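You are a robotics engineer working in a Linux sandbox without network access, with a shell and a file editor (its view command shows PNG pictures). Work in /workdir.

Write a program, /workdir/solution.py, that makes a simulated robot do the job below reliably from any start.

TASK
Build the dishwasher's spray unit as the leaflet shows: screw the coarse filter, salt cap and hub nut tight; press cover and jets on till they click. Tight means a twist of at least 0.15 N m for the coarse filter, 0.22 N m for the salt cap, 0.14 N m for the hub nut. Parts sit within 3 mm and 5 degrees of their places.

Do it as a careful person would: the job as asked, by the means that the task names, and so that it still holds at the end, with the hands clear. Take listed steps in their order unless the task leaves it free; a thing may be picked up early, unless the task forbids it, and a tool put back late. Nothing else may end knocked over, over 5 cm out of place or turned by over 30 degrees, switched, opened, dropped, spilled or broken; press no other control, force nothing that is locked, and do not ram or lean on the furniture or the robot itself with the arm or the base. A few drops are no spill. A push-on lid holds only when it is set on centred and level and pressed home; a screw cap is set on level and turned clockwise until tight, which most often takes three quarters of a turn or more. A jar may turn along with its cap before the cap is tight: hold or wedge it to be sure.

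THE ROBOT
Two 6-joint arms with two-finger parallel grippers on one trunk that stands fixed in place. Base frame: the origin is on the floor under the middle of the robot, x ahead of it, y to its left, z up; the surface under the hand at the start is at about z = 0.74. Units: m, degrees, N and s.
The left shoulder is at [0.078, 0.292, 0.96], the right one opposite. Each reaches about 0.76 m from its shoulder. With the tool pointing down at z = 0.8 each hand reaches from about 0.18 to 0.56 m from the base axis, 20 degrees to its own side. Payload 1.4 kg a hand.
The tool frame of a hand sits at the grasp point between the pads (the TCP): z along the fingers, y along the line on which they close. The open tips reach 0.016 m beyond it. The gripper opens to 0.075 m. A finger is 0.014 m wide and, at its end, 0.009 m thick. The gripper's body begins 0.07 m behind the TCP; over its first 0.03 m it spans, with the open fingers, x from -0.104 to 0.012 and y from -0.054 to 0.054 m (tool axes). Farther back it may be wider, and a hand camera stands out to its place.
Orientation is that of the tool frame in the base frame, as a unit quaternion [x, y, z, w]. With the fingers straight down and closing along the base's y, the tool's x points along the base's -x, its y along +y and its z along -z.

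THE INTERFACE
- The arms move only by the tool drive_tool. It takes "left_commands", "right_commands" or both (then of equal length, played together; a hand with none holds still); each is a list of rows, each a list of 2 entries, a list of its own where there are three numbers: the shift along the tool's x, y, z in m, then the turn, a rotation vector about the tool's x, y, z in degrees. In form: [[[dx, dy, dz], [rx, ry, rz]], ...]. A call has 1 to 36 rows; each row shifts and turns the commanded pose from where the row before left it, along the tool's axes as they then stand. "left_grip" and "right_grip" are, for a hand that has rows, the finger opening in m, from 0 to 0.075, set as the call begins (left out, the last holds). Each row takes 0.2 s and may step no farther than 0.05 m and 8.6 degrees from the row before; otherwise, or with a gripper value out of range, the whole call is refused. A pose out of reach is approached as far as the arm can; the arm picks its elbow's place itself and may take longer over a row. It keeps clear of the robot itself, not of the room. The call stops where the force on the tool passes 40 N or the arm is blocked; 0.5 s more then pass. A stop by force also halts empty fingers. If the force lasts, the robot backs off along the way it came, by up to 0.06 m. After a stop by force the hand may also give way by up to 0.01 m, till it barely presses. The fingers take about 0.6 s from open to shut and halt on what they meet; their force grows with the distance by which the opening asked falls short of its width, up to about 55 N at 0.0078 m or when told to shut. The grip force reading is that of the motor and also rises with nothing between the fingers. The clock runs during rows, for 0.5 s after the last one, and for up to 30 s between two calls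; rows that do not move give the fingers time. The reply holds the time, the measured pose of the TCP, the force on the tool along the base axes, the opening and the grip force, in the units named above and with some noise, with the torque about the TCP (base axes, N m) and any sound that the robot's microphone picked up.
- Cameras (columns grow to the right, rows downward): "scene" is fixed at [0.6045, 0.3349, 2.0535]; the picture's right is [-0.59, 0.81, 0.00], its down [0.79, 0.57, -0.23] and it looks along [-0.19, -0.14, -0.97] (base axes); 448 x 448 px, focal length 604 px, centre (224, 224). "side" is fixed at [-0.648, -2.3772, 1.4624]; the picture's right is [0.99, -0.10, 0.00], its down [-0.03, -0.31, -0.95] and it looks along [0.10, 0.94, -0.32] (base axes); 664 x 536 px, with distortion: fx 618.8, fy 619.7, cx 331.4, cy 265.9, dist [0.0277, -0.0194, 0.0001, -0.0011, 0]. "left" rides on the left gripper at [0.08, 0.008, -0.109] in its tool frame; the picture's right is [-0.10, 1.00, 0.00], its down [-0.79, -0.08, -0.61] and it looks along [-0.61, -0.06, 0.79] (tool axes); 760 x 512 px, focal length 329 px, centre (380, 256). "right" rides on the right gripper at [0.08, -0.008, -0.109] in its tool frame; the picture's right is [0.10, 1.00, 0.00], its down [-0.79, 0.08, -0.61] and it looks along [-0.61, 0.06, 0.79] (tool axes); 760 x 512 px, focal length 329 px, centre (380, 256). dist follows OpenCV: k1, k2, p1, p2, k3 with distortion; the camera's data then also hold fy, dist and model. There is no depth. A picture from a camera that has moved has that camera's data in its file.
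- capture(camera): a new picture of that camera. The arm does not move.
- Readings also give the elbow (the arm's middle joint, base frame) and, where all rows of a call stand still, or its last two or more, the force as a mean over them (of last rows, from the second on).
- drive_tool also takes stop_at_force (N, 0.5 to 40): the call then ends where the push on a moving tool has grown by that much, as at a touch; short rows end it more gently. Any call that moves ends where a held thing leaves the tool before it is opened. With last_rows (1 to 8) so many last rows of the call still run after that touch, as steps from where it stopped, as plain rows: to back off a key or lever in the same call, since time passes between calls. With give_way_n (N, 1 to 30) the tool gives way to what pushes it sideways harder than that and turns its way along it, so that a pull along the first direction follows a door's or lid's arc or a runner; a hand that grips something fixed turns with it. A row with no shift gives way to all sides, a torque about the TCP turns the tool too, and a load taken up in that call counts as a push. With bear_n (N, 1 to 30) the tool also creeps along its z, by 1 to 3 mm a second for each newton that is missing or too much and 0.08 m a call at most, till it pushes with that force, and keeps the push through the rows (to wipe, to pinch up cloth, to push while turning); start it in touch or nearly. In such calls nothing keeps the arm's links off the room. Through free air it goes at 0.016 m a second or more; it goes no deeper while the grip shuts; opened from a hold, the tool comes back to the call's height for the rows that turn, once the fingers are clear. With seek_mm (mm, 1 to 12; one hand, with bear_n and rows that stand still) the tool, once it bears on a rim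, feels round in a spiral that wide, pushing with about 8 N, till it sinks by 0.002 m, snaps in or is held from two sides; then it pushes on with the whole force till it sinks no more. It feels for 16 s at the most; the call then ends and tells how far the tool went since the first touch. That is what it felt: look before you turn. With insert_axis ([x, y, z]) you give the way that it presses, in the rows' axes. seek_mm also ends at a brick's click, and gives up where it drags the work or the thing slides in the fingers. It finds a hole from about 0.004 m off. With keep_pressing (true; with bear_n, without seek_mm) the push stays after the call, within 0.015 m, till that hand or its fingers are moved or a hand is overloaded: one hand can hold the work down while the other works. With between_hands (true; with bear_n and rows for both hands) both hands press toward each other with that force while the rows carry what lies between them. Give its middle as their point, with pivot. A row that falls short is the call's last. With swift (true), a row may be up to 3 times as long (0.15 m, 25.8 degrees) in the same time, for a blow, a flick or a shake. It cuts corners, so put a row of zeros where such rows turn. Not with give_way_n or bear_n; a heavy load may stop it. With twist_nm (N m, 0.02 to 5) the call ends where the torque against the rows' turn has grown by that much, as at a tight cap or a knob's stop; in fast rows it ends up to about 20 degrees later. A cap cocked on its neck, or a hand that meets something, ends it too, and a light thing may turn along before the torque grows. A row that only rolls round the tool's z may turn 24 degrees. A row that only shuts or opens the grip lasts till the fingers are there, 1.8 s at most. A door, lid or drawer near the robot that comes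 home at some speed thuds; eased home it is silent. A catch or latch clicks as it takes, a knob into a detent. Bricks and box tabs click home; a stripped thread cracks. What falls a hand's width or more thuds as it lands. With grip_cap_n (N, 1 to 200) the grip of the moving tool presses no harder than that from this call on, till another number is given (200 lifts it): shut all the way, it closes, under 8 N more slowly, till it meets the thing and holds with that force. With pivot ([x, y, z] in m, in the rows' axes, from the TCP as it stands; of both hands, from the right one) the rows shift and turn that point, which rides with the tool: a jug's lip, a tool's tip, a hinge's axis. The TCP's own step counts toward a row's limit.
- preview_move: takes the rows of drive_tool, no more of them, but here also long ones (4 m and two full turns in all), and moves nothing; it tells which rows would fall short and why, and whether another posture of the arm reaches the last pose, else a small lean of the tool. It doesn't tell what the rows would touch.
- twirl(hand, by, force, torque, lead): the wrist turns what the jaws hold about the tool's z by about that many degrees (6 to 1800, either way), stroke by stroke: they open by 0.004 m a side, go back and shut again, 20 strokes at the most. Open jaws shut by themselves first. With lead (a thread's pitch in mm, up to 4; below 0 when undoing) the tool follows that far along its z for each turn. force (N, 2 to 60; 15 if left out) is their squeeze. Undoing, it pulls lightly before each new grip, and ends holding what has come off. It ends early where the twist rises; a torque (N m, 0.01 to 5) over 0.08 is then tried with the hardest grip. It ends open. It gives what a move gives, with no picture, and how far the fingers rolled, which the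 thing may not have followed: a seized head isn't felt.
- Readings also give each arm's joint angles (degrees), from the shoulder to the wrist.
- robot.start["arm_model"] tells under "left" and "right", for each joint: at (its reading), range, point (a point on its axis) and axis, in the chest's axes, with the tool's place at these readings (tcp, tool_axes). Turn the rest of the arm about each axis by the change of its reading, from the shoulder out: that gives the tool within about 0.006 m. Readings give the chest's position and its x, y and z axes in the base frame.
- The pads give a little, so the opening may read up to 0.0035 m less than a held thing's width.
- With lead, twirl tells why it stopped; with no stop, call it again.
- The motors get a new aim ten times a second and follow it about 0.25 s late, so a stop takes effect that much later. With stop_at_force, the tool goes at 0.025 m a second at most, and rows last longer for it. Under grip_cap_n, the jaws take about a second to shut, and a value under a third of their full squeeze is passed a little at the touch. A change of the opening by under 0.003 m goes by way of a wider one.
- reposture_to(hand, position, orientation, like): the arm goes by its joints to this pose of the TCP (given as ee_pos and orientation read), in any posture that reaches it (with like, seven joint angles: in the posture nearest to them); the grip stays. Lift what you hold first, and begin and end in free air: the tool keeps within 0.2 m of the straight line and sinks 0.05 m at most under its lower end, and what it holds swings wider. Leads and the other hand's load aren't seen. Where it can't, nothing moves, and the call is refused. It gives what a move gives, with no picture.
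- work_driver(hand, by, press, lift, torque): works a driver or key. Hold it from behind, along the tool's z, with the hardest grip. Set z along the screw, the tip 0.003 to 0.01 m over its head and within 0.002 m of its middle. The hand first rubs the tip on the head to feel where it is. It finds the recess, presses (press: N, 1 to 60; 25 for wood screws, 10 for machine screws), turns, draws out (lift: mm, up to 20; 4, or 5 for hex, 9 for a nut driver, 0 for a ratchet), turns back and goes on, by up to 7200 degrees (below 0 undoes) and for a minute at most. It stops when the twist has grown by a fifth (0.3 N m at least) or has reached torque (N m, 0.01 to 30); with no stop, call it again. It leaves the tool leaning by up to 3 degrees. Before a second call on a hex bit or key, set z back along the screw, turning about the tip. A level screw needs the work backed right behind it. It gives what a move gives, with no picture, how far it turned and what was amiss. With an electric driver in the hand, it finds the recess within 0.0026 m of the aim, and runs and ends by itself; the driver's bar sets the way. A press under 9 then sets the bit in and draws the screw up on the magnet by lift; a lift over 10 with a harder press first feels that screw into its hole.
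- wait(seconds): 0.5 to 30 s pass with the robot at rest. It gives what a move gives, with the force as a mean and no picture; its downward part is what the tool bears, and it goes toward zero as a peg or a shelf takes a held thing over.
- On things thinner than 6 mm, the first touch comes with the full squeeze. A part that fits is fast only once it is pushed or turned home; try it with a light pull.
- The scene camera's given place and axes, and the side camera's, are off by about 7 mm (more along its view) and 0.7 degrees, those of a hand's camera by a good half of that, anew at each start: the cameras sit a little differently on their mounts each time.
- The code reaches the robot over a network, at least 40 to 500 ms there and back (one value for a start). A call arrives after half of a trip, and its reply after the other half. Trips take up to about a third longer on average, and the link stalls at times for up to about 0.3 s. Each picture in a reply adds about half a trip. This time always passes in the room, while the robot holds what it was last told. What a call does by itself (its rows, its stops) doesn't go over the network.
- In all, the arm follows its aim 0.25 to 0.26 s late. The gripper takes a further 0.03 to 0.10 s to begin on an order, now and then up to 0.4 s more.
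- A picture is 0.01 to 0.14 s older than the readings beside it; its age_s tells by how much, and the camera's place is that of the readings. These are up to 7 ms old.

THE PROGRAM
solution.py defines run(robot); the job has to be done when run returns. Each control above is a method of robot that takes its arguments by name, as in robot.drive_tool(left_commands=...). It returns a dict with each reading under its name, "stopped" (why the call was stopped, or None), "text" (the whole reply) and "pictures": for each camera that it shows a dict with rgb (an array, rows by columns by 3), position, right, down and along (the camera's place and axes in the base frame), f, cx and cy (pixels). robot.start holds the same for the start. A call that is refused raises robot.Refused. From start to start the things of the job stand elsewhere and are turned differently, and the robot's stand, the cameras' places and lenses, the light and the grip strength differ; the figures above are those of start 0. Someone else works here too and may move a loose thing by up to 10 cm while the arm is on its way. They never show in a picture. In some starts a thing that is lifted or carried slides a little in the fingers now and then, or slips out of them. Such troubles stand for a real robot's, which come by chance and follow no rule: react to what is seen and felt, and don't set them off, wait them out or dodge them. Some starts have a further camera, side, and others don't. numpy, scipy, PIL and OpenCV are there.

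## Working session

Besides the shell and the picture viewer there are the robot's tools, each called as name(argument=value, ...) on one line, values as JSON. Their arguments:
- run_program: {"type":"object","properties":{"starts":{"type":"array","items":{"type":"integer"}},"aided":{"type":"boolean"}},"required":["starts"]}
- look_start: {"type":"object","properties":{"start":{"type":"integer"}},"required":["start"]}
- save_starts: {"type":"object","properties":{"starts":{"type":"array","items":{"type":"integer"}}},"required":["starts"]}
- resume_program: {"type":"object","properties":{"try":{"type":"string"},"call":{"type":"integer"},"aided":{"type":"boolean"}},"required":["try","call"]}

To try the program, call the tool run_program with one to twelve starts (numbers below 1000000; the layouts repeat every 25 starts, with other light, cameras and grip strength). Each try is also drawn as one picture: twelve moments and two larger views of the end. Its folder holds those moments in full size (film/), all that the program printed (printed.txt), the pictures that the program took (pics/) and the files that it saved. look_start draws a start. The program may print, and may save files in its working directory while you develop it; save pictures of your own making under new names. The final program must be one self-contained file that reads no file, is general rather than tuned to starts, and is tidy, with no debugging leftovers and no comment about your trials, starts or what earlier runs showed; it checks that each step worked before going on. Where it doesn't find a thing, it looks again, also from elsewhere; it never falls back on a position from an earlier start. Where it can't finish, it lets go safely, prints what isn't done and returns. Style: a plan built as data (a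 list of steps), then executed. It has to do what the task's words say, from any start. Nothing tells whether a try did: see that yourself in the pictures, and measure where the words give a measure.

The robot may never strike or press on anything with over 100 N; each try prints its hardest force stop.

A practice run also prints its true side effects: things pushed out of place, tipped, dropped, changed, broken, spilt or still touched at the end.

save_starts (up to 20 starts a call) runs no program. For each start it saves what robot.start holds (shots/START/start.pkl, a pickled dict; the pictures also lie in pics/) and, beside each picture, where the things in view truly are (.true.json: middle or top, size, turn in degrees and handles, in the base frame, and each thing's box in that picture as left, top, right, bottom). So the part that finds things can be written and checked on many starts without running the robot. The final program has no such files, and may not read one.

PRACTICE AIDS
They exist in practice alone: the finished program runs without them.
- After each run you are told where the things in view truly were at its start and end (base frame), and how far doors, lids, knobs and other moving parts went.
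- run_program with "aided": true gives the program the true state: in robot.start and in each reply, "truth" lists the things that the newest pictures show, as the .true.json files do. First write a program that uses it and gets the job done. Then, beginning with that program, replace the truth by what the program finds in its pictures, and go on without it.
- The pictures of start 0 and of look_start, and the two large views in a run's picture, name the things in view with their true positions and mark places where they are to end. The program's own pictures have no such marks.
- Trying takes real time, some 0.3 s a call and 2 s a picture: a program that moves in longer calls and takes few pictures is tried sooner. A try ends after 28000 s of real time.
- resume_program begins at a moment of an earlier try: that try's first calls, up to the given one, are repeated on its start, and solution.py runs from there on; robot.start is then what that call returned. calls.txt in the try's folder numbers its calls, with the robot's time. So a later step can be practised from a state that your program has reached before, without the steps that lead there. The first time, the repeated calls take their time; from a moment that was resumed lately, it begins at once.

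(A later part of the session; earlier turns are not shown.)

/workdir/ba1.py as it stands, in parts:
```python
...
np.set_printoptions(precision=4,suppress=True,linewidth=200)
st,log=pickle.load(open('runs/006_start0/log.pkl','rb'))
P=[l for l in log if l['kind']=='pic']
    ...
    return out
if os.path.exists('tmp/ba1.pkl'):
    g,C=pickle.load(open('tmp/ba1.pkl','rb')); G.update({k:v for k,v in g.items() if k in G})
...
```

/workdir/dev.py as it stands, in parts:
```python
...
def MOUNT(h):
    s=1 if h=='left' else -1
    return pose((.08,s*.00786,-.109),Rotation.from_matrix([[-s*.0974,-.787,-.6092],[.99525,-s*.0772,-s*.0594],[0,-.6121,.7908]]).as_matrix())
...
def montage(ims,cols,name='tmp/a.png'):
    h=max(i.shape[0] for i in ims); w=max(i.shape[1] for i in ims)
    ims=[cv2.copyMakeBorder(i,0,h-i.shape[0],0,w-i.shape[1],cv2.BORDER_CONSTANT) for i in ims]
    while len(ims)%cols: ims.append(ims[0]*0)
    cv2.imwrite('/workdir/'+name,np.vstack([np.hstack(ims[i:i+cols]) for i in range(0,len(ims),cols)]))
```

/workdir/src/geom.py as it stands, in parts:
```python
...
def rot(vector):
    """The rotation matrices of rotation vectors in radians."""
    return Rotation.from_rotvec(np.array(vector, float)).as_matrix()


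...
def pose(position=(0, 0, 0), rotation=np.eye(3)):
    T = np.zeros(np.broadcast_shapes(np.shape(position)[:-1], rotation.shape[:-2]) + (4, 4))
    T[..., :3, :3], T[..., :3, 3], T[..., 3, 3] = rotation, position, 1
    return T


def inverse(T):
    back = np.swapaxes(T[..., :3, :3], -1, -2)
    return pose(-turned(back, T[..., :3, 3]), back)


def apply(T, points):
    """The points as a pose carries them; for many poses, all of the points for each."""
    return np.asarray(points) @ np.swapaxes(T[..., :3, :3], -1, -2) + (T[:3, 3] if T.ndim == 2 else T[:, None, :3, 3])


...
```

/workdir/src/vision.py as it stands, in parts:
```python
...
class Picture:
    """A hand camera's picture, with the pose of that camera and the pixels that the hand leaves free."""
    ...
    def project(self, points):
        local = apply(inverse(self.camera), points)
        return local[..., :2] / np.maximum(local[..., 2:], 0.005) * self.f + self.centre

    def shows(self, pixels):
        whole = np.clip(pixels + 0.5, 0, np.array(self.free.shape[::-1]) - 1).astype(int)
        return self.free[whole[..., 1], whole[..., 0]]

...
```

run_program(starts=[3,7,8,11,12,15,16,23,5,10,2,20])

```text
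start 3: the program ran to its end; ended at 68 s after 32 calls; force stops 0; side effects: none; picture: runs/010_start3/film.png
truly, at the start (base frame, m): drain valve middle [0.361, -0.09, 0.751], turned -130.0 degrees; mesh plate middle [0.456, 0.338, 0.749], turned 143.0 degrees; fine filter middle [0.657, -0.059, 0.773], turned 36.0 degrees; salt seal middle [0.529, -0.066, 0.756], turned -91.0 degrees; bearing washer middle [0.527, -0.14, 0.757], turned -91.0 degrees; spray arm middle [0.67, 0.254, 0.749], turned 85.0 degrees; pump cover middle [0.395, -0.237, 0.748], turned 26.0 degrees; coarse filter middle [0.568, 0.049, 0.768], turned 176.0 degrees; salt cap middle [0.49, -0.215, 0.75], turned 132.0 degrees; hub nut middle [0.414, -0.112, 0.749], turned -97.0 degrees; orange jet middle [0.439, -0.045, 0.748], turned -69.0 degrees; orange jet middle [0.576, -0.297, 0.748], turned 156.0 degrees; white jet middle [0.335, 0.065, 0.746], turned -119.0 degrees; trap bottom middle [0.41, -0.415, 0.768], turned -78.0 degrees; crumb catcher middle [0.41, -0.325, 0.765], turned -90.0 degrees; trap body middle [0.518, -0.375, 0.779], turned 80.0 degrees
truly, at the end (base frame, m): drain valve middle [0.361, -0.09, 0.751], turned -130.0 degrees; mesh plate middle [0.456, 0.338, 0.749], turned 143.0 degrees; fine filter middle [0.657, -0.059, 0.773], turned 36.0 degrees; salt seal middle [0.529, -0.066, 0.756], turned -91.0 degrees; bearing washer middle [0.527, -0.14, 0.757], turned -91.0 degrees; spray arm middle [0.67, 0.254, 0.749], turned 85.0 degrees; pump cover middle [0.395, -0.237, 0.748], turned 26.0 degrees; coarse filter middle [0.568, 0.049, 0.768], turned 176.0 degrees; salt cap middle [0.49, -0.215, 0.75], turned 132.0 degrees; hub nut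 middle [0.414, -0.112, 0.749], turned -97.0 degrees; orange jet middle [0.439, -0.045, 0.748], turned -69.0 degrees; orange jet middle [0.576, -0.297, 0.748], turned 156.0 degrees; washer rest middle [0.528, -0.098, 0.747], turned -91.0 degrees; trap body middle [0.518, -0.375, 0.779], turned 80.0 degrees; large seal middle [0.635, -0.39, 0.758], turned -90.0 degrees; crumb catcher middle [0.41, -0.325, 0.765], turned -90.0 degrees

start 7: the program ran to its end; ended at 72 s after 36 calls; force stops 0; side effects: none; picture: runs/010_start7/film.png
truly, at the start (base frame, m): drain valve middle [0.546, -0.075, 0.751], turned -20.0 degrees; mesh plate middle [0.389, 0.328, 0.749], turned -102.0 degrees; fine filter middle [0.629, -0.019, 0.773], turned 4.0 degrees; salt seal middle [0.48, -0.118, 0.756], turned -90.0 degrees; bearing washer middle [0.48, -0.192, 0.757], turned -90.0 degrees; spray arm middle [0.581, 0.282, 0.749], turned -100.0 degrees; pump cover middle [0.542, 0.005, 0.748], turned 175.0 degrees; coarse filter middle [0.332, -0.112, 0.768], turned 176.0 degrees; salt cap middle [0.583, -0.271, 0.75], turned -34.0 degrees; hub nut middle [0.314, -0.195, 0.749], turned 26.0 degrees; orange jet middle [0.377, -0.171, 0.748], turned -4.0 degrees; orange jet middle [0.554, -0.133, 0.748], turned -116.0 degrees; white jet middle [0.648, -0.128, 0.746], turned -159.0 degrees; white jet middle [0.415, -0.06, 0.746], turned -141.0 degrees; crumb catcher middle [0.36, -0.325, 0.765], turned -90.0 degrees; washer rest middle [0.48, -0.15, 0.747], turned -90.0 degrees
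truly, at the end (base frame, m): drain valve middle [0.546, -0.075, 0.751], turned -20.0 degrees; mesh plate middle [0.389, 0.328, 0.749], turned -102.0 degrees; fine filter middle [0.629, -0.019, 0.773], turned 4.0 degrees; salt seal middle [0.48, -0.118, 0.756], turned -90.0 degrees; bearing washer middle [0.48, -0.192, 0.757], turned -90.0 degrees; spray arm middle [0.581, 0.282, 0.749], turned -100.0 degrees; pump cover middle [0.542, 0.005, 0.748], turned 175.0 degrees; coarse filter middle [0.332, -0.112, 0.768], turned 176.0 degrees; salt cap middle [0.583, -0.271, 0.75], turned -34.0 degrees; hub nut middle [0.314, -0.195, 0.749], turned 26.0 degrees; orange jet middle [0.377, -0.171, 0.748], turned -4.0 degrees; orange jet middle [0.554, -0.133, 0.748], turned -116.0 degrees; white jet middle [0.648, -0.128, 0.746], turned -159.0 degrees; white jet middle [0.415, -0.06, 0.746], turned -141.0 degrees; washer rest middle [0.48, -0.15, 0.747], turned -90.0 degrees; crumb catcher middle [0.36, -0.325, 0.765], turned -90.0 degrees

start 8: the program ran to its end; ended at 60 s after 30 calls; force stops 0; side effects: none; picture: runs/010_start8/film.png
truly, at the start (base frame, m): drain valve middle [0.405, 0.048, 0.751], turned -141.0 degrees; mesh plate middle [0.446, 0.451, 0.749], turned 108.0 degrees; fine filter middle [0.643, 0.191, 0.773], turned 87.0 degrees; salt seal middle [0.492, -0.012, 0.756], turned -80.0 degrees; bearing washer middle [0.504, -0.085, 0.757], turned -80.0 degrees; spray arm middle [0.627, 0.423, 0.749], turned -93.0 degrees; pump cover middle [0.46, -0.179, 0.748], turned -37.0 degrees; coarse filter middle [0.605, -0.162, 0.768], turned 25.0 degrees; salt cap middle [0.545, 0.279, 0.75], turned 84.0 degrees; hub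 nut middle [0.583, -0.034, 0.749], turned -122.0 degrees; orange jet middle [0.429, -0.08, 0.748], turned 84.0 degrees; orange jet middle [0.428, -0.026, 0.748], turned 62.0 degrees; white jet middle [0.371, -0.173, 0.746], turned 29.0 degrees; white jet middle [0.502, 0.156, 0.746], turned 23.0 degrees; crumb catcher middle [0.36, -0.225, 0.765], turned -90.0 degrees; trap bottom middle [0.36, -0.315, 0.768], turned -78.0 degrees
truly, at the end (base frame, m): drain valve middle [0.405, 0.048, 0.751], turned -141.0 degrees; mesh plate middle [0.446, 0.451, 0.749], turned 108.0 degrees; fine filter middle [0.643, 0.191, 0.773], turned 87.0 degrees; salt seal middle [0.492, -0.012, 0.756], turned -80.0 degrees; bearing washer middle [0.504, -0.085, 0.757], turned -80.0 degrees; spray arm middle [0.627, 0.423, 0.749], turned -93.0 degrees; pump cover middle [0.46, -0.179, 0.748], turned -37.0 degrees; coarse filter middle [0.605, -0.162, 0.768], turned 25.0 degrees; salt cap middle [0.545, 0.279, 0.75], turned 84.0 degrees; hub nut middle [0.583, -0.034, 0.749], turned -122.0 degrees; orange jet middle [0.429, -0.08, 0.748], turned 84.0 degrees; orange jet middle [0.428, -0.026, 0.748], turned 62.0 degrees; white jet middle [0.371, -0.173, 0.746], turned 29.0 degrees; white jet middle [0.502, 0.156, 0.746], turned 23.0 degrees; large seal middle [0.585, -0.29, 0.758], turned -90.0 degrees; trap body middle [0.468, -0.275, 0.779], turned 80.0 degrees

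start 11: the program ran to its end; ended at 80 s after 34 calls; force stops 0; side effects: none; picture: runs/010_start11/film.png
truly, at the start (base frame, m): drain valve middle [0.493, -0.073, 0.751], turned 81.0 degrees; mesh plate middle [0.427, 0.361, 0.749], turned -105.0 degrees; fine filter middle [0.615, 0.051, 0.773], turned -87.0 degrees; salt seal middle [0.497, -0.146, 0.756], turned -78.0 degrees; bearing washer middle [0.513, -0.219, 0.757], turned -78.0 degrees; spray arm middle [0.601, 0.317, 0.749], turned 79.0 degrees; pump cover middle [0.57, 0.122, 0.748], turned 60.0 degrees; coarse filter middle [0.597, -0.073, 0.768], turned 0.0 degrees; salt cap middle [0.646, -0.189, 0.75], turned 32.0 degrees; hub nut middle [0.355, -0.144, 0.749], turned 101.0 degrees; orange jet middle [0.321, -0.19, 0.748], turned -95.0 degrees; orange jet middle [0.416, -0.055, 0.748], turned -41.0 degrees; white jet middle [0.581, -0.16, 0.746], turned 122.0 degrees; white jet middle [0.382, -0.279, 0.746], turned 98.0 degrees; trap bottom middle [0.36, -0.415, 0.768], turned -78.0 degrees; crumb catcher middle [0.36, -0.325, 0.765], turned -90.0 degrees
truly, at the end (base frame, m): drain valve middle [0.493, -0.073, 0.751], turned 81.0 degrees; mesh plate middle [0.427, 0.361, 0.749], turned -105.0 degrees; fine filter middle [0.615, 0.051, 0.773], turned -87.0 degrees; salt seal middle [0.497, -0.146, 0.756], turned -78.0 degrees; bearing washer middle [0.513, -0.219, 0.757], turned -78.0 degrees; spray arm middle [0.601, 0.317, 0.749], turned 79.0 degrees; pump cover middle [0.57, 0.122, 0.748], turned 60.0 degrees; coarse filter middle [0.597, -0.073, 0.768], turned 0.0 degrees; salt cap middle [0.646, -0.189, 0.75], turned 32.0 degrees; hub nut middle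 [0.355, -0.144, 0.749], turned 101.0 degrees; orange jet middle [0.321, -0.19, 0.748], turned -95.0 degrees; orange jet middle [0.416, -0.055, 0.748], turned -41.0 degrees; white jet middle [0.581, -0.16, 0.746], turned 122.0 degrees; white jet middle [0.382, -0.279, 0.746], turned 98.0 degrees; large seal middle [0.585, -0.39, 0.758], turned -90.0 degrees; trap body middle [0.468, -0.375, 0.779], turned 80.0 degrees

start 12: the program ran to its end; ended at 78 s after 34 calls; force stops 0; side effects: none; picture: runs/010_start12/film.png
truly, at the start (base frame, m): drain valve middle [0.433, -0.246, 0.751], turned -150.0 degrees; mesh plate middle [0.421, 0.316, 0.749], turned 42.0 degrees; fine filter middle [0.521, 0.099, 0.773], turned -23.0 degrees; salt seal middle [0.487, -0.117, 0.756], turned -91.0 degrees; bearing washer middle [0.486, -0.191, 0.757], turned -91.0 degrees; spray arm middle [0.62, 0.245, 0.749], turned -96.0 degrees; pump cover middle [0.62, -0.011, 0.748], turned -95.0 degrees; coarse filter middle [0.545, -0.011, 0.768], turned -171.0 degrees; salt cap middle [0.616, -0.127, 0.75], turned 1.0 degrees; hub nut middle [0.324, -0.25, 0.749], turned -17.0 degrees; orange jet middle [0.611, 0.041, 0.748], turned 151.0 degrees; orange jet middle [0.548, -0.154, 0.748], turned -26.0 degrees; white jet middle [0.426, -0.172, 0.746], turned -106.0 degrees; white jet middle [0.444, -0.297, 0.746], turned 72.0 degrees; crumb catcher middle [0.36, -0.325, 0.765], turned -90.0 degrees; trap bottom middle [0.36, -0.415, 0.768], turned -78.0 degrees
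truly, at the end (base frame, m): drain valve middle [0.433, -0.246, 0.751], turned -150.0 degrees; mesh plate middle [0.421, 0.316, 0.749], turned 42.0 degrees; fine filter middle [0.521, 0.099, 0.773], turned -23.0 degrees; salt seal middle [0.487, -0.117, 0.756], turned -91.0 degrees; bearing washer middle [0.486, -0.191, 0.757], turned -91.0 degrees; spray arm middle [0.62, 0.245, 0.749], turned -96.0 degrees; pump cover middle [0.62, -0.011, 0.748], turned -95.0 degrees; coarse filter middle [0.545, -0.011, 0.768], turned -171.0 degrees; salt cap middle [0.616, -0.127, 0.75], turned 1.0 degrees; hub nut middle [0.324, -0.25, 0.749], turned -17.0 degrees; orange jet middle [0.611, 0.041, 0.748], turned 151.0 degrees; orange jet middle [0.548, -0.154, 0.748], turned -26.0 degrees; white jet middle [0.426, -0.172, 0.746], turned -106.0 degrees; white jet middle [0.444, -0.297, 0.746], turned 72.0 degrees; large seal middle [0.585, -0.39, 0.758], turned -90.0 degrees; trap body middle [0.468, -0.375, 0.779], turned 80.0 degrees

start 15: the program ran to its end; ended at 75 s after 34 calls; force stops 0; side effects: none; picture: runs/010_start15/film.png
truly, at the start (base frame, m): drain valve middle [0.311, -0.047, 0.751], turned 142.0 degrees; mesh plate middle [0.389, 0.33, 0.749], turned -100.0 degrees; fine filter middle [0.536, 0.007, 0.773], turned 128.0 degrees; salt seal middle [0.406, -0.124, 0.756], turned -97.0 degrees; bearing washer middle [0.397, -0.197, 0.757], turned -97.0 degrees; spray arm middle [0.602, 0.298, 0.749], turned 111.0 degrees; pump cover middle [0.613, 0.066, 0.748], turned 4.0 degrees; coarse filter middle [0.532, -0.112, 0.768], turned 28.0 degrees; salt cap middle [0.587, -0.276, 0.75], turned -132.0 degrees; hub nut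 middle [0.323, -0.23, 0.749], turned -61.0 degrees; orange jet middle [0.448, -0.055, 0.748], turned -4.0 degrees; orange jet middle [0.325, -0.157, 0.748], turned -33.0 degrees; white jet middle [0.499, -0.276, 0.746], turned -166.0 degrees; white jet middle [0.372, -0.281, 0.746], turned -82.0 degrees; crumb catcher middle [0.36, -0.325, 0.765], turned -90.0 degrees; washer rest middle [0.402, -0.156, 0.747], turned -97.0 degrees
truly, at the end (base frame, m): drain valve middle [0.311, -0.047, 0.751], turned 142.0 degrees; mesh plate middle [0.389, 0.33, 0.749], turned -100.0 degrees; fine filter middle [0.536, 0.007, 0.773], turned 128.0 degrees; salt seal middle [0.406, -0.124, 0.756], turned -97.0 degrees; bearing washer middle [0.397, -0.197, 0.757], turned -97.0 degrees; spray arm middle [0.602, 0.298, 0.749], turned 111.0 degrees; pump cover middle [0.613, 0.066, 0.748], turned 4.0 degrees; coarse filter middle [0.532, -0.112, 0.768], turned 28.0 degrees; salt cap middle [0.587, -0.276, 0.75], turned -132.0 degrees; hub nut middle [0.323, -0.23, 0.749], turned -61.0 degrees; orange jet middle [0.448, -0.055, 0.748], turned -4.0 degrees; orange jet middle [0.325, -0.157, 0.748], turned -33.0 degrees; large seal middle [0.585, -0.39, 0.758], turned -90.0 degrees; trap body middle [0.468, -0.375, 0.779], turned 80.0 degrees; cone washer middle [0.585, -0.475, 0.752], turned -90.0 degrees; washer rest middle [0.402, -0.156, 0.747], turned -97.0 degrees

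start 16: the program ran to its end; ended at 62 s after 28 calls; force stops 0; side effects: none; picture: runs/010_start16/film.png
truly, at the start (base frame, m): drain valve middle [0.644, -0.033, 0.751], turned 168.0 degrees; mesh plate middle [0.521, 0.42, 0.749], turned 87.0 degrees; fine filter middle [0.58, -0.102, 0.773], turned -68.0 degrees; salt seal middle [0.491, -0.052, 0.756], turned -97.0 degrees; bearing washer middle [0.482, -0.125, 0.757], turned -97.0 degrees; spray arm middle [0.664, 0.339, 0.749], turned -86.0 degrees; pump cover middle [0.675, -0.09, 0.748], turned 5.0 degrees; coarse filter middle [0.4, -0.071, 0.768], turned 173.0 degrees; salt cap middle [0.581, 0.157, 0.75], turned -69.0 degrees; hub nut middle [0.329, -0.209, 0.749], turned -87.0 degrees; orange jet middle [0.462, -0.181, 0.748], turned 99.0 degrees; orange jet middle [0.348, 0.011, 0.748], turned 107.0 degrees; white jet middle [0.383, -0.194, 0.746], turned -159.0 degrees; white jet middle [0.376, -0.129, 0.746], turned 105.0 degrees; crumb catcher middle [0.41, -0.275, 0.765], turned -90.0 degrees; trap bottom middle [0.41, -0.365, 0.768], turned -78.0 degrees
truly, at the end (base frame, m): drain valve middle [0.644, -0.033, 0.751], turned 168.0 degrees; mesh plate middle [0.521, 0.42, 0.749], turned 87.0 degrees; fine filter middle [0.58, -0.102, 0.773], turned -68.0 degrees; salt seal middle [0.491, -0.052, 0.756], turned -97.0 degrees; bearing washer middle [0.482, -0.125, 0.757], turned -97.0 degrees; spray arm middle [0.664, 0.339, 0.749], turned -86.0 degrees; pump cover middle [0.675, -0.09, 0.748], turned 5.0 degrees; coarse filter middle [0.4, -0.071, 0.768], turned 173.0 degrees; salt cap middle [0.581, 0.157, 0.75], turned -69.0 degrees; hub nut middle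 [0.329, -0.209, 0.749], turned -87.0 degrees; orange jet middle [0.348, 0.011, 0.748], turned 107.0 degrees; white jet middle [0.376, -0.129, 0.746], turned 105.0 degrees; washer rest middle [0.487, -0.084, 0.747], turned -97.0 degrees; trap body middle [0.518, -0.325, 0.779], turned 80.0 degrees; large seal middle [0.635, -0.34, 0.758], turned -90.0 degrees; crumb catcher middle [0.41, -0.275, 0.765], turned -90.0 degrees

start 23: the program ran to its end; ended at 75 s after 34 calls; force stops 0; side effects: none; picture: runs/010_start23/film.png
truly, at the start (base frame, m): drain valve middle [0.412, -0.13, 0.751], turned -63.0 degrees; mesh plate middle [0.397, 0.295, 0.749], turned 68.0 degrees; fine filter middle [0.672, -0.238, 0.773], turned 114.0 degrees; salt seal middle [0.497, -0.108, 0.756], turned -76.0 degrees; bearing washer middle [0.514, -0.18, 0.757], turned -76.0 degrees; spray arm middle [0.61, 0.224, 0.749], turned -98.0 degrees; pump cover middle [0.319, -0.314, 0.748], turned 130.0 degrees; coarse filter middle [0.622, -0.069, 0.768], turned -177.0 degrees; salt cap middle [0.4, -0.255, 0.75], turned -30.0 degrees; hub nut middle [0.534, -0.262, 0.749], turned -51.0 degrees; orange jet middle [0.63, -0.169, 0.748], turned -68.0 degrees; orange jet middle [0.328, -0.004, 0.748], turned 111.0 degrees; white jet middle [0.334, -0.266, 0.746], turned 23.0 degrees; white jet middle [0.363, -0.108, 0.746], turned -63.0 degrees; crumb catcher middle [0.36, -0.375, 0.765], turned -90.0 degrees; trap body middle [0.468, -0.425, 0.779], turned 80.0 degrees
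truly, at the end (base frame, m): drain valve middle [0.412, -0.13, 0.751], turned -63.0 degrees; mesh plate middle [0.397, 0.295, 0.749], turned 68.0 degrees; fine filter middle [0.672, -0.238, 0.773], turned 114.0 degrees; salt seal middle [0.497, -0.108, 0.756], turned -76.0 degrees; bearing washer middle [0.514, -0.18, 0.757], turned -76.0 degrees; spray arm middle [0.61, 0.224, 0.749], turned -98.0 degrees; pump cover middle [0.319, -0.314, 0.748], turned 130.0 degrees; coarse filter middle [0.622, -0.069, 0.768], turned -177.0 degrees; salt cap middle [0.4, -0.255, 0.75], turned -30.0 degrees; hub nut middle [0.534, -0.262, 0.749], turned -51.0 degrees; orange jet middle [0.328, -0.004, 0.748], turned 111.0 degrees; white jet middle [0.334, -0.266, 0.746], turned 23.0 degrees; white jet middle [0.363, -0.108, 0.746], turned -63.0 degrees; washer rest middle [0.504, -0.139, 0.747], turned -76.0 degrees; crumb catcher middle [0.36, -0.375, 0.765], turned -90.0 degrees

start 5: the program ran to its end; ended at 84 s after 34 calls; force stops 0; side effects: none; picture: runs/010_start5/film.png
truly, at the start (base frame, m): drain valve middle [0.331, -0.068, 0.751], turned 39.0 degrees; mesh plate middle [0.351, 0.391, 0.749], turned 98.0 degrees; fine filter middle [0.579, -0.078, 0.773], turned -37.0 degrees; salt seal middle [0.403, -0.072, 0.756], turned -76.0 degrees; bearing washer middle [0.421, -0.144, 0.757], turned -76.0 degrees; spray arm middle [0.538, 0.342, 0.749], turned 83.0 degrees; pump cover middle [0.459, 0.154, 0.748], turned 38.0 degrees; coarse filter middle [0.533, 0.1, 0.768], turned 3.0 degrees; salt cap middle [0.522, -0.226, 0.75], turned -137.0 degrees; hub nut middle [0.326, -0.179, 0.749], turned -78.0 degrees; orange jet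 middle [0.334, -0.016, 0.748], turned -27.0 degrees; orange jet middle [0.277, 0.182, 0.748], turned -4.0 degrees; white jet middle [0.538, 0.036, 0.746], turned -120.0 degrees; white jet middle [0.43, -0.203, 0.746], turned 49.0 degrees; crumb catcher middle [0.31, -0.275, 0.765], turned -90.0 degrees; washer rest middle [0.41, -0.103, 0.747], turned -76.0 degrees
truly, at the end (base frame, m): drain valve middle [0.331, -0.068, 0.751], turned 39.0 degrees; mesh plate middle [0.351, 0.391, 0.749], turned 98.0 degrees; fine filter middle [0.579, -0.078, 0.773], turned -37.0 degrees; salt seal middle [0.403, -0.072, 0.756], turned -76.0 degrees; bearing washer middle [0.421, -0.144, 0.757], turned -76.0 degrees; spray arm middle [0.538, 0.342, 0.749], turned 83.0 degrees; pump cover middle [0.459, 0.154, 0.748], turned 38.0 degrees; coarse filter middle [0.533, 0.1, 0.768], turned 3.0 degrees; salt cap middle [0.522, -0.226, 0.75], turned -137.0 degrees; hub nut middle [0.326, -0.179, 0.749], turned -78.0 degrees; orange jet middle [0.334, -0.016, 0.748], turned -27.0 degrees; white jet middle [0.538, 0.036, 0.746], turned -120.0 degrees; washer rest middle [0.41, -0.103, 0.747], turned -76.0 degrees; leaflet middle [0.743, 0.144, 0.873], turned -91.0 degrees; large seal middle [0.535, -0.34, 0.758], turned -90.0 degrees; trap body middle [0.418, -0.325, 0.779], turned 80.0 degrees

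start 10: the program ran to its end; ended at 84 s after 34 calls; force stops 0; side effects: none; picture: runs/010_start10/film.png
truly, at the start (base frame, m): drain valve middle [0.285, -0.239, 0.751], turned -15.0 degrees; mesh plate middle [0.34, 0.334, 0.749], turned 161.0 degrees; fine filter middle [0.441, 0.086, 0.773], turned -139.0 degrees; salt seal middle [0.308, -0.108, 0.756], turned -92.0 degrees; bearing washer middle [0.305, -0.182, 0.757], turned -92.0 degrees; spray arm middle [0.51, 0.322, 0.749], turned -92.0 degrees; pump cover middle [0.194, -0.176, 0.748], turned 90.0 degrees; coarse filter middle [0.498, -0.097, 0.768], turned -112.0 degrees; salt cap middle [0.505, -0.229, 0.75], turned -172.0 degrees; hub nut middle [0.444, -0.305, 0.749], turned 99.0 degrees; orange jet middle [0.225, -0.043, 0.748], turned -107.0 degrees; orange jet middle [0.183, 0.124, 0.748], turned -26.0 degrees; white jet middle [0.379, -0.054, 0.746], turned 158.0 degrees; white jet middle [0.391, -0.206, 0.746], turned 88.0 degrees; crumb catcher middle [0.26, -0.325, 0.765], turned -90.0 degrees; trap body middle [0.368, -0.375, 0.779], turned 80.0 degrees
truly, at the end (base frame, m): drain valve middle [0.285, -0.239, 0.751], turned -15.0 degrees; mesh plate middle [0.34, 0.334, 0.749], turned 161.0 degrees; fine filter middle [0.441, 0.086, 0.773], turned -139.0 degrees; salt seal middle [0.308, -0.108, 0.756], turned -92.0 degrees; bearing washer middle [0.305, -0.182, 0.757], turned -92.0 degrees; spray arm middle [0.51, 0.322, 0.749], turned -92.0 degrees; pump cover middle [0.194, -0.176, 0.748], turned 90.0 degrees; coarse filter middle [0.498, -0.097, 0.768], turned -112.0 degrees; salt cap middle [0.505, -0.229, 0.75], turned -172.0 degrees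; hub nut middle [0.444, -0.305, 0.749], turned 99.0 degrees; orange jet middle [0.225, -0.043, 0.748], turned -107.0 degrees; orange jet middle [0.183, 0.124, 0.748], turned -26.0 degrees; white jet middle [0.379, -0.054, 0.746], turned 158.0 degrees; white jet middle [0.391, -0.206, 0.746], turned 88.0 degrees; washer rest middle [0.307, -0.14, 0.747], turned -92.0 degrees; crumb catcher middle [0.26, -0.325, 0.765], turned -90.0 degrees

start 2: the program ran to its end; ended at 85 s after 34 calls; force stops 0; side effects: none; picture: runs/010_start2/film.png
truly, at the start (base frame, m): drain valve middle [0.325, -0.035, 0.751], turned 83.0 degrees; mesh plate middle [0.348, 0.451, 0.749], turned -80.0 degrees; fine filter middle [0.469, 0.171, 0.773], turned -165.0 degrees; salt seal middle [0.415, -0.057, 0.756], turned -106.0 degrees; bearing washer middle [0.394, -0.128, 0.757], turned -106.0 degrees; spray arm middle [0.525, 0.412, 0.749], turned 79.0 degrees; pump cover middle [0.319, 0.061, 0.748], turned 5.0 degrees; coarse filter middle [0.532, -0.132, 0.768], turned 3.0 degrees; salt cap middle [0.533, -0.016, 0.75], turned 79.0 degrees; hub nut middle [0.315, -0.161, 0.749], turned 168.0 degrees; orange jet middle [0.521, 0.075, 0.748], turned -19.0 degrees; white jet middle [0.417, -0.182, 0.746], turned -5.0 degrees; white jet middle [0.242, -0.15, 0.746], turned 67.0 degrees; crumb catcher middle [0.26, -0.225, 0.765], turned -90.0 degrees; trap body middle [0.368, -0.275, 0.779], turned 80.0 degrees; washer rest middle [0.406, -0.087, 0.747], turned -106.0 degrees
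truly, at the end (base frame, m): drain valve middle [0.325, -0.035, 0.751], turned 83.0 degrees; mesh plate middle [0.348, 0.451, 0.749], turned -80.0 degrees; fine filter middle [0.469, 0.171, 0.773], turned -165.0 degrees; salt seal middle [0.415, -0.057, 0.756], turned -106.0 degrees; bearing washer middle [0.394, -0.128, 0.757], turned -106.0 degrees; spray arm middle [0.525, 0.412, 0.749], turned 79.0 degrees; pump cover middle [0.319, 0.061, 0.748], turned 5.0 degrees; coarse filter middle [0.532, -0.132, 0.768], turned 3.0 degrees; salt cap middle [0.533, -0.016, 0.75], turned 79.0 degrees; hub nut middle [0.315, -0.161, 0.749], turned 168.0 degrees; orange jet middle [0.521, 0.075, 0.748], turned -19.0 degrees; large seal middle [0.485, -0.29, 0.758], turned -90.0 degrees; washer rest middle [0.406, -0.087, 0.747], turned -106.0 degrees; trap body middle [0.368, -0.275, 0.779], turned 80.0 degrees; cone washer middle [0.485, -0.375, 0.752], turned -90.0 degrees; crumb catcher middle [0.26, -0.225, 0.765], turned -90.0 degrees

start 20: the program ran to its end; ended at 80 s after 34 calls; force stops 0; side effects: none; picture: runs/010_start20/film.png
truly, at the start (base frame, m): drain valve middle [0.54, 0.177, 0.751], turned -43.0 degrees; mesh plate middle [0.445, 0.372, 0.749], turned -11.0 degrees; fine filter middle [0.579, 0.016, 0.773], turned -79.0 degrees; salt seal middle [0.471, -0.151, 0.756], turned -115.0 degrees; bearing washer middle [0.439, -0.218, 0.757], turned -115.0 degrees; spray arm middle [0.614, 0.257, 0.749], turned -93.0 degrees; pump cover middle [0.509, -0.063, 0.748], turned -124.0 degrees; coarse filter middle [0.399, -0.055, 0.768], turned 107.0 degrees; salt cap middle [0.657, -0.198, 0.75], turned -153.0 degrees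; hub nut middle [0.415, -0.283, 0.749], turned -90.0 degrees; orange jet middle [0.501, 0.053, 0.748], turned 12.0 degrees; orange jet middle [0.544, -0.277, 0.748], turned 8.0 degrees; white jet middle [0.284, 0.176, 0.746], turned -88.0 degrees; white jet middle [0.322, 0.048, 0.746], turned -35.0 degrees; trap bottom middle [0.36, -0.415, 0.768], turned -78.0 degrees; crumb catcher middle [0.36, -0.325, 0.765], turned -90.0 degrees
truly, at the end (base frame, m): drain valve middle [0.54, 0.177, 0.751], turned -43.0 degrees; mesh plate middle [0.445, 0.372, 0.749], turned -11.0 degrees; fine filter middle [0.579, 0.016, 0.773], turned -79.0 degrees; salt seal middle [0.471, -0.151, 0.756], turned -115.0 degrees; bearing washer middle [0.439, -0.218, 0.757], turned -115.0 degrees; spray arm middle [0.614, 0.257, 0.749], turned -93.0 degrees; pump cover middle [0.509, -0.063, 0.748], turned -124.0 degrees; coarse filter middle [0.399, -0.055, 0.768], turned 107.0 degrees; salt cap middle [0.657, -0.198, 0.75], turned -153.0 degrees; hub nut middle [0.415, -0.283, 0.749], turned -90.0 degrees; orange jet middle [0.501, 0.053, 0.748], turned 12.0 degrees; orange jet middle [0.544, -0.277, 0.748], turned 8.0 degrees; large seal middle [0.585, -0.39, 0.758], turned -90.0 degrees; trap body middle [0.468, -0.375, 0.779], turned 80.0 degrees; washer rest middle [0.457, -0.18, 0.747], turned -115.0 degrees; cone washer middle [0.585, -0.475, 0.752], turned -90.0 degrees
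```

```bash
cd /workdir; ls runs; cat runs/010_start{3,7,16}/notes.txt | cut -c1-120
```

```text
003_start22
004_start0
005_start0
006_start0
007_start0
008_start0
009_start0
009_start22
010_start10
010_start11
010_start12
010_start15
010_start16
010_start2
010_start20
010_start23
010_start3
010_start5
010_start7
010_start8
start left f0.89 tub 0.95 255 
start right f0.97 tub 0.91 125 [ 17.7 -20.5  -8.1  -1.2  -1.4  -2. ]
cal left f0.99 tub 0.91 246 [-4.5 -6.9 -2.3 -0.7  0.1 -0.2]
cal left f0.91 tub 0.95 304 [1.1 2.9 0.2 0.1 0.2 0.1]
cal left f0.97 tub 0.97 278 [ 0.5  1.2 -0.1 -0.1  0.2  0.1]
-0.11,-0.04 cost 7 left f0.79 tub 0.98 293 [-1.5  0.1 -0.4 -0.1  0.3 -0. ]
0.11,-0.04 cost 40 left f0.99 tub 0.83 196 [ 0.9 -2.2 -0.4 -0.3 -0.1  0. ]
-0.11,0.28 cost 5 left f0.99 tub 0.97 163 [ 1.2  1.2 -0.3 -0.1 -0.1 -0. ]
0.11,0.28 cost 32 left f0.93 tub 0.90 19 [-2.9 -0.  -1.2  0.1 -0.2 -0.3]
0.24,0.28 cost 52 left f0.99 tub 0.00 0 [0. 0. 0. 0. 0. 0.]
cal right f1.00 tub 0.92 301 [-10.    9.1  -1.6   1.6   1.2   0.1]
cal right f0.89 tub 0.90 299 [-0.   1.8  1.   0.6 -0.  -0. ]
cal right f0.91 tub 0.97 292 [-2.   0.5 -0.   0.1  0.2  0.1]
-0.11,-0.28 cost 7 right f0.91 tub 0.99 269 [-0.5 -2.6  2.4  0.   0.2 -0.3]
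0.11,-0.28 cost 40 right f0.93 tub 0.97 35 [ 0.2  1.9  0.5 -0.2 -0.  -0.6]
0.24,-0.28 cost 53 right f0.96 tub 0.55 6 [ 2.7  0.2  1.4 -0.3 -0.4  0.3]
[0.45152923 0.08641215 0.05444918] [array([ 0.3, -0.5,  0.4,  0.7,  0.8, -0.3,  1. ,  0.1, -0. , -0.1,  0.4,
        0. , -1.7, -0. , -0.4, -0.9, -0.5,  0.6,  0.5,  0.2]), array([ 0.1,  0.3, -0.2,  1.4,  0.5, -0.3, -0. , -0.1,  0
       -0.7, -3. ,  0. ,  0.7, -0.2,  0.8,  0.2, -0.4, -0. ])]
start left f0.79 tub 0.99 267 
start right f0.99 tub 0.99 290 [  0.7 -11.1  -6.6  -0.1   1.9  -3.6]
cal left f0.93 tub 0.95 276 [-0.8 -4.1 -2.1  0.1 -1.  -0.1]
cal left f0.80 tub 0.98 319 [ 0.8  0.9 -0.7  0.1 -0.1  0.2]
cal left f0.96 tub 0.98 306 [-1.9 -2.5  0.3  0.   0.1 -0.3]
-0.11,-0.04 cost 9 left f0.82 tub 0.98 321 [-0.4 -1.6  0.7 -0.4  0.1 -0.1]
0.11,-0.04 cost 38 left f1.00 tub 0.86 217 [ 3.7  0.4  0.5  0.2 -0.2  0.1]
0.24,-0.04 cost 51 left f0.96 tub 0.85 110 [13.4 -2.5  4.1 -0.1 -0.5  0.3]
-0.11,0.28 cost 7 left f1.00 tub 0.28 46 [11.4  1.9 19.5 -1.5 -1.1 -2.7]
0.11,0.28 cost 19 left f0.78 tub 0.93 80 [-4.5 -0.9 -6.6  0.6  0.4 -0.1]
0.24,0.28 cost 44 left f0.92 tub 0.00 0 [0. 0. 0. 0. 0. 0.]
cal right f1.00 tub 0.95 317 [ 1.3  1.6  2.2  0.5 -0.3 -0.1]
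cal right f0.76 tub 0.90 297 [-1.1 -0.4 -1.5  0.1 -0.  -0.2]
cal right f0.88 tub 1.00 297 [-1.1  1.4  0.1  0.1  0.2  0.1]
-0.11,-0.28 cost 6 right f0.99 tub 0.97 247 [ 1.2 -2.   0.2 -0.1  0.2 -0.2]
0.11,-0.28 cost 31 right f0.96 tub 1.00 205 [ 0.7  0.9 -3.  -0.1 -0.5 -0.2]
0.24,-0.28 cost 51 right f0.97 tub 0.92 65 [-1.5  4.6 -2.1 -0.1  0.2 -0.1]
-0.11,-0.04 cost 8 right f0.92 tub 0.99 298 [-0.3  0.  -0.1  0.3  0.2  0.1]
[0.39908908 0.09863399 2.14311543] [array([-0.7, -0.2,  0.7,  1.6,  0.9, -1.5,  0.8,  0.2,  0.2, -0.3,  0.7,
        1.3, -2.9,  0.1,  2.2,  0.5, -1. ,  0. , -1. ,  0.3]), array([ 1. , -0.2,  0.1, -0.5,  0.1, -0.1,  0.2,  0. , -0
       -0.6, -1.5,  0.1, -0.9,  0.3,  0.1,  0.6, -0.4, -0.1])]
start left f0.99 tub 0.95 259 
start right f0.96 tub 0.98 268 [-37.8   1.2 -12.5  -0.4   1.9   2.8]
cal left f0.96 tub 0.91 246 [-4.6 -3.8  0.8 -1.   0.5 -0.2]
cal left f0.92 tub 0.99 322 [-1.3  2.3  0.2 -0.   0.6 -0. ]
cal left f1.00 tub 0.97 307 [ 1.   1.4  0.4 -0.2  0.3  0.1]
-0.11,-0.04 cost 7 left f0.83 tub 0.99 302 [-1.3 -1.1 -0.9 -0.1  0.4  0. ]
0.11,-0.04 cost 41 left f0.96 tub 0.90 211 [ 1.6 -1.7  0.1 -0.4 -0.1  0.1]
-0.11,0.28 cost 6 left f0.93 tub 0.97 144 [-0.6  1.9  0.1  0.1  0.2  0. ]
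0.11,0.28 cost 42 left f0.99 tub 0.00 0 [0. 0. 0. 0. 0. 0.]
0.24,0.28 cost 53 left f0.99 tub 0.00 0 [0. 0. 0. 0. 0. 0.]
miss 0.010894598503622269 None
cal right f0.95 tub 0.97 293 [-0.9  2.9  4.2  0.4 -0.1 -0.1]
-0.11,-0.28 cost 7 right f0.93 tub 0.99 266 [-0.4 -2.9  0.6  0.   0.3 -0.2]
0.11,-0.28 cost 41 right f0.96 tub 0.99 205 [ 1.  -0.6 -4.9 -0.3 -0.5 -0.4]
0.24,-0.28 cost 52 right f0.95 tub 0.56 5 [ 0.6 -2.5 -3.3  0.3 -0.6  0.1]
[ 0.46937544  0.13720076 -0.22816929] [array([ 0.3, -0.3, -0.6, -0.7,  1.3,  0.1,  1.4,  0.1, -0.1, -0.4, -1.2,
        0.1, -3.4, -0. ,  0.1,  0.2,  1.2,  0.5,  0.7, -0.2]), array([-0.3, -0.1, -0.3, -0.3, -0.1,  1.2,  0.4,  0.3,  0
       -0.6, -1.5, -0.1,  0.6, -0.8, -1.3, -0.6, -1.3,  0.3])]
```

```bash
cd /workdir && cat > hgt.py <<'E'
from dev import *
st,log=pickle.load(open('runs/006_start0/log.pkl','rb'))
P=[l for l in log if l['kind']=='pic']
G,C=pickle.load(open('tmp/ba1.pkl','rb'))
pics={i:Picture(P[i]['pic'],C[i],MOUNT('left'),.075,(1,1,1)) for i in C if i not in(9,10,12,13) or 1}
A=pose((G['arm_x'],G['arm_y'],.74),rot(Z*G['arm_yaw'])); Pl=pose((G['plate_x'],G['plate_y'],.74),rot(Z*G['plate_yaw']))
def pl(p,fr,h,lo,hi):
    xs,ys=(np.arange(a,b,.00025) for a,b in zip(lo,hi)); g=np.stack([*np.meshgrid(xs,ys),np.full((len(ys),len(xs)),h)],-1); u=p.project(apply(fr,g))
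    return cv2.remap(p.rgb,u.astype('float32'),None,cv2.INTER_CUBIC),p.shows(u)
ims=[]
for i,p in pics.items():
    im,ok=pl(p,A,.014,(-.16,-.03),(.16,.03))
    if ok.mean()>.5:
        im=np.clip(im[:,:,::-1]*1.2,0,255).astype('uint8'); e=apply(inverse(A),p.camera[:3,3])
        cv2.putText(im,f'{i} {np.round(e,2)}',(5,20),0,.6,(0,0,255),2)
        for x in(-130,-72,0,72,130,150,-150): cv2.drawMarker(im,(640+4*x,120),(0,255,0),0,12)
        ims.append(im)
montage(ims[:6],1)
E
python3 hgt.py
```

```text
(no output)
```

View /workdir/tmp/a.png

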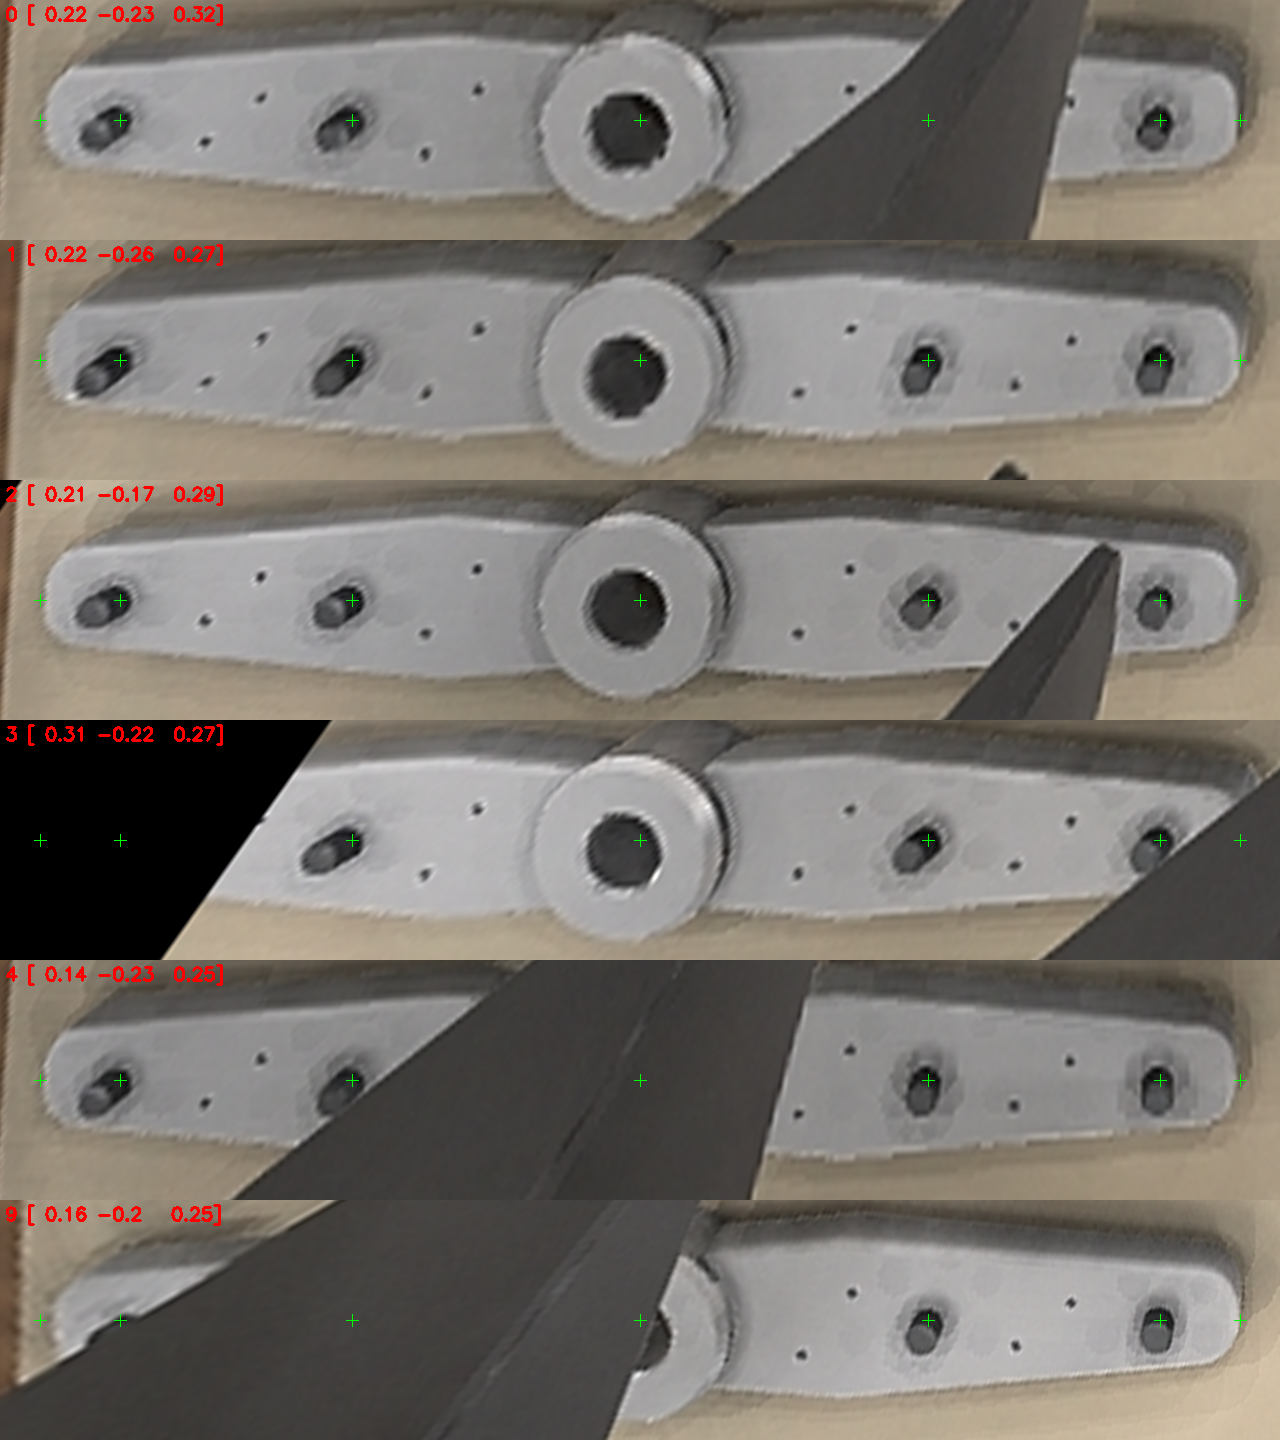

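```bash
cd /workdir && python3 -c "
import cv2,numpy as np
r=lambda n: cv2.imread(f'runs/006_start0/pics/{n}_left.png')
ims=[r('036')[0:220,130:480],r('038')[0:220,300:650],r('041')[60:280,190:540],r('043')[50:270,290:640]]
im=np.vstack([np.hstack(ims[:2]),np.hstack(ims[2:])])
cv2.imwrite('tmp/a.png',cv2.resize(np.clip(255*(im/220.)**.9,0,255).astype('uint8'),None,fx=2.2,fy=2.2,interpolation=cv2.INTER_CUBIC))"
```

```text
(no output)
```

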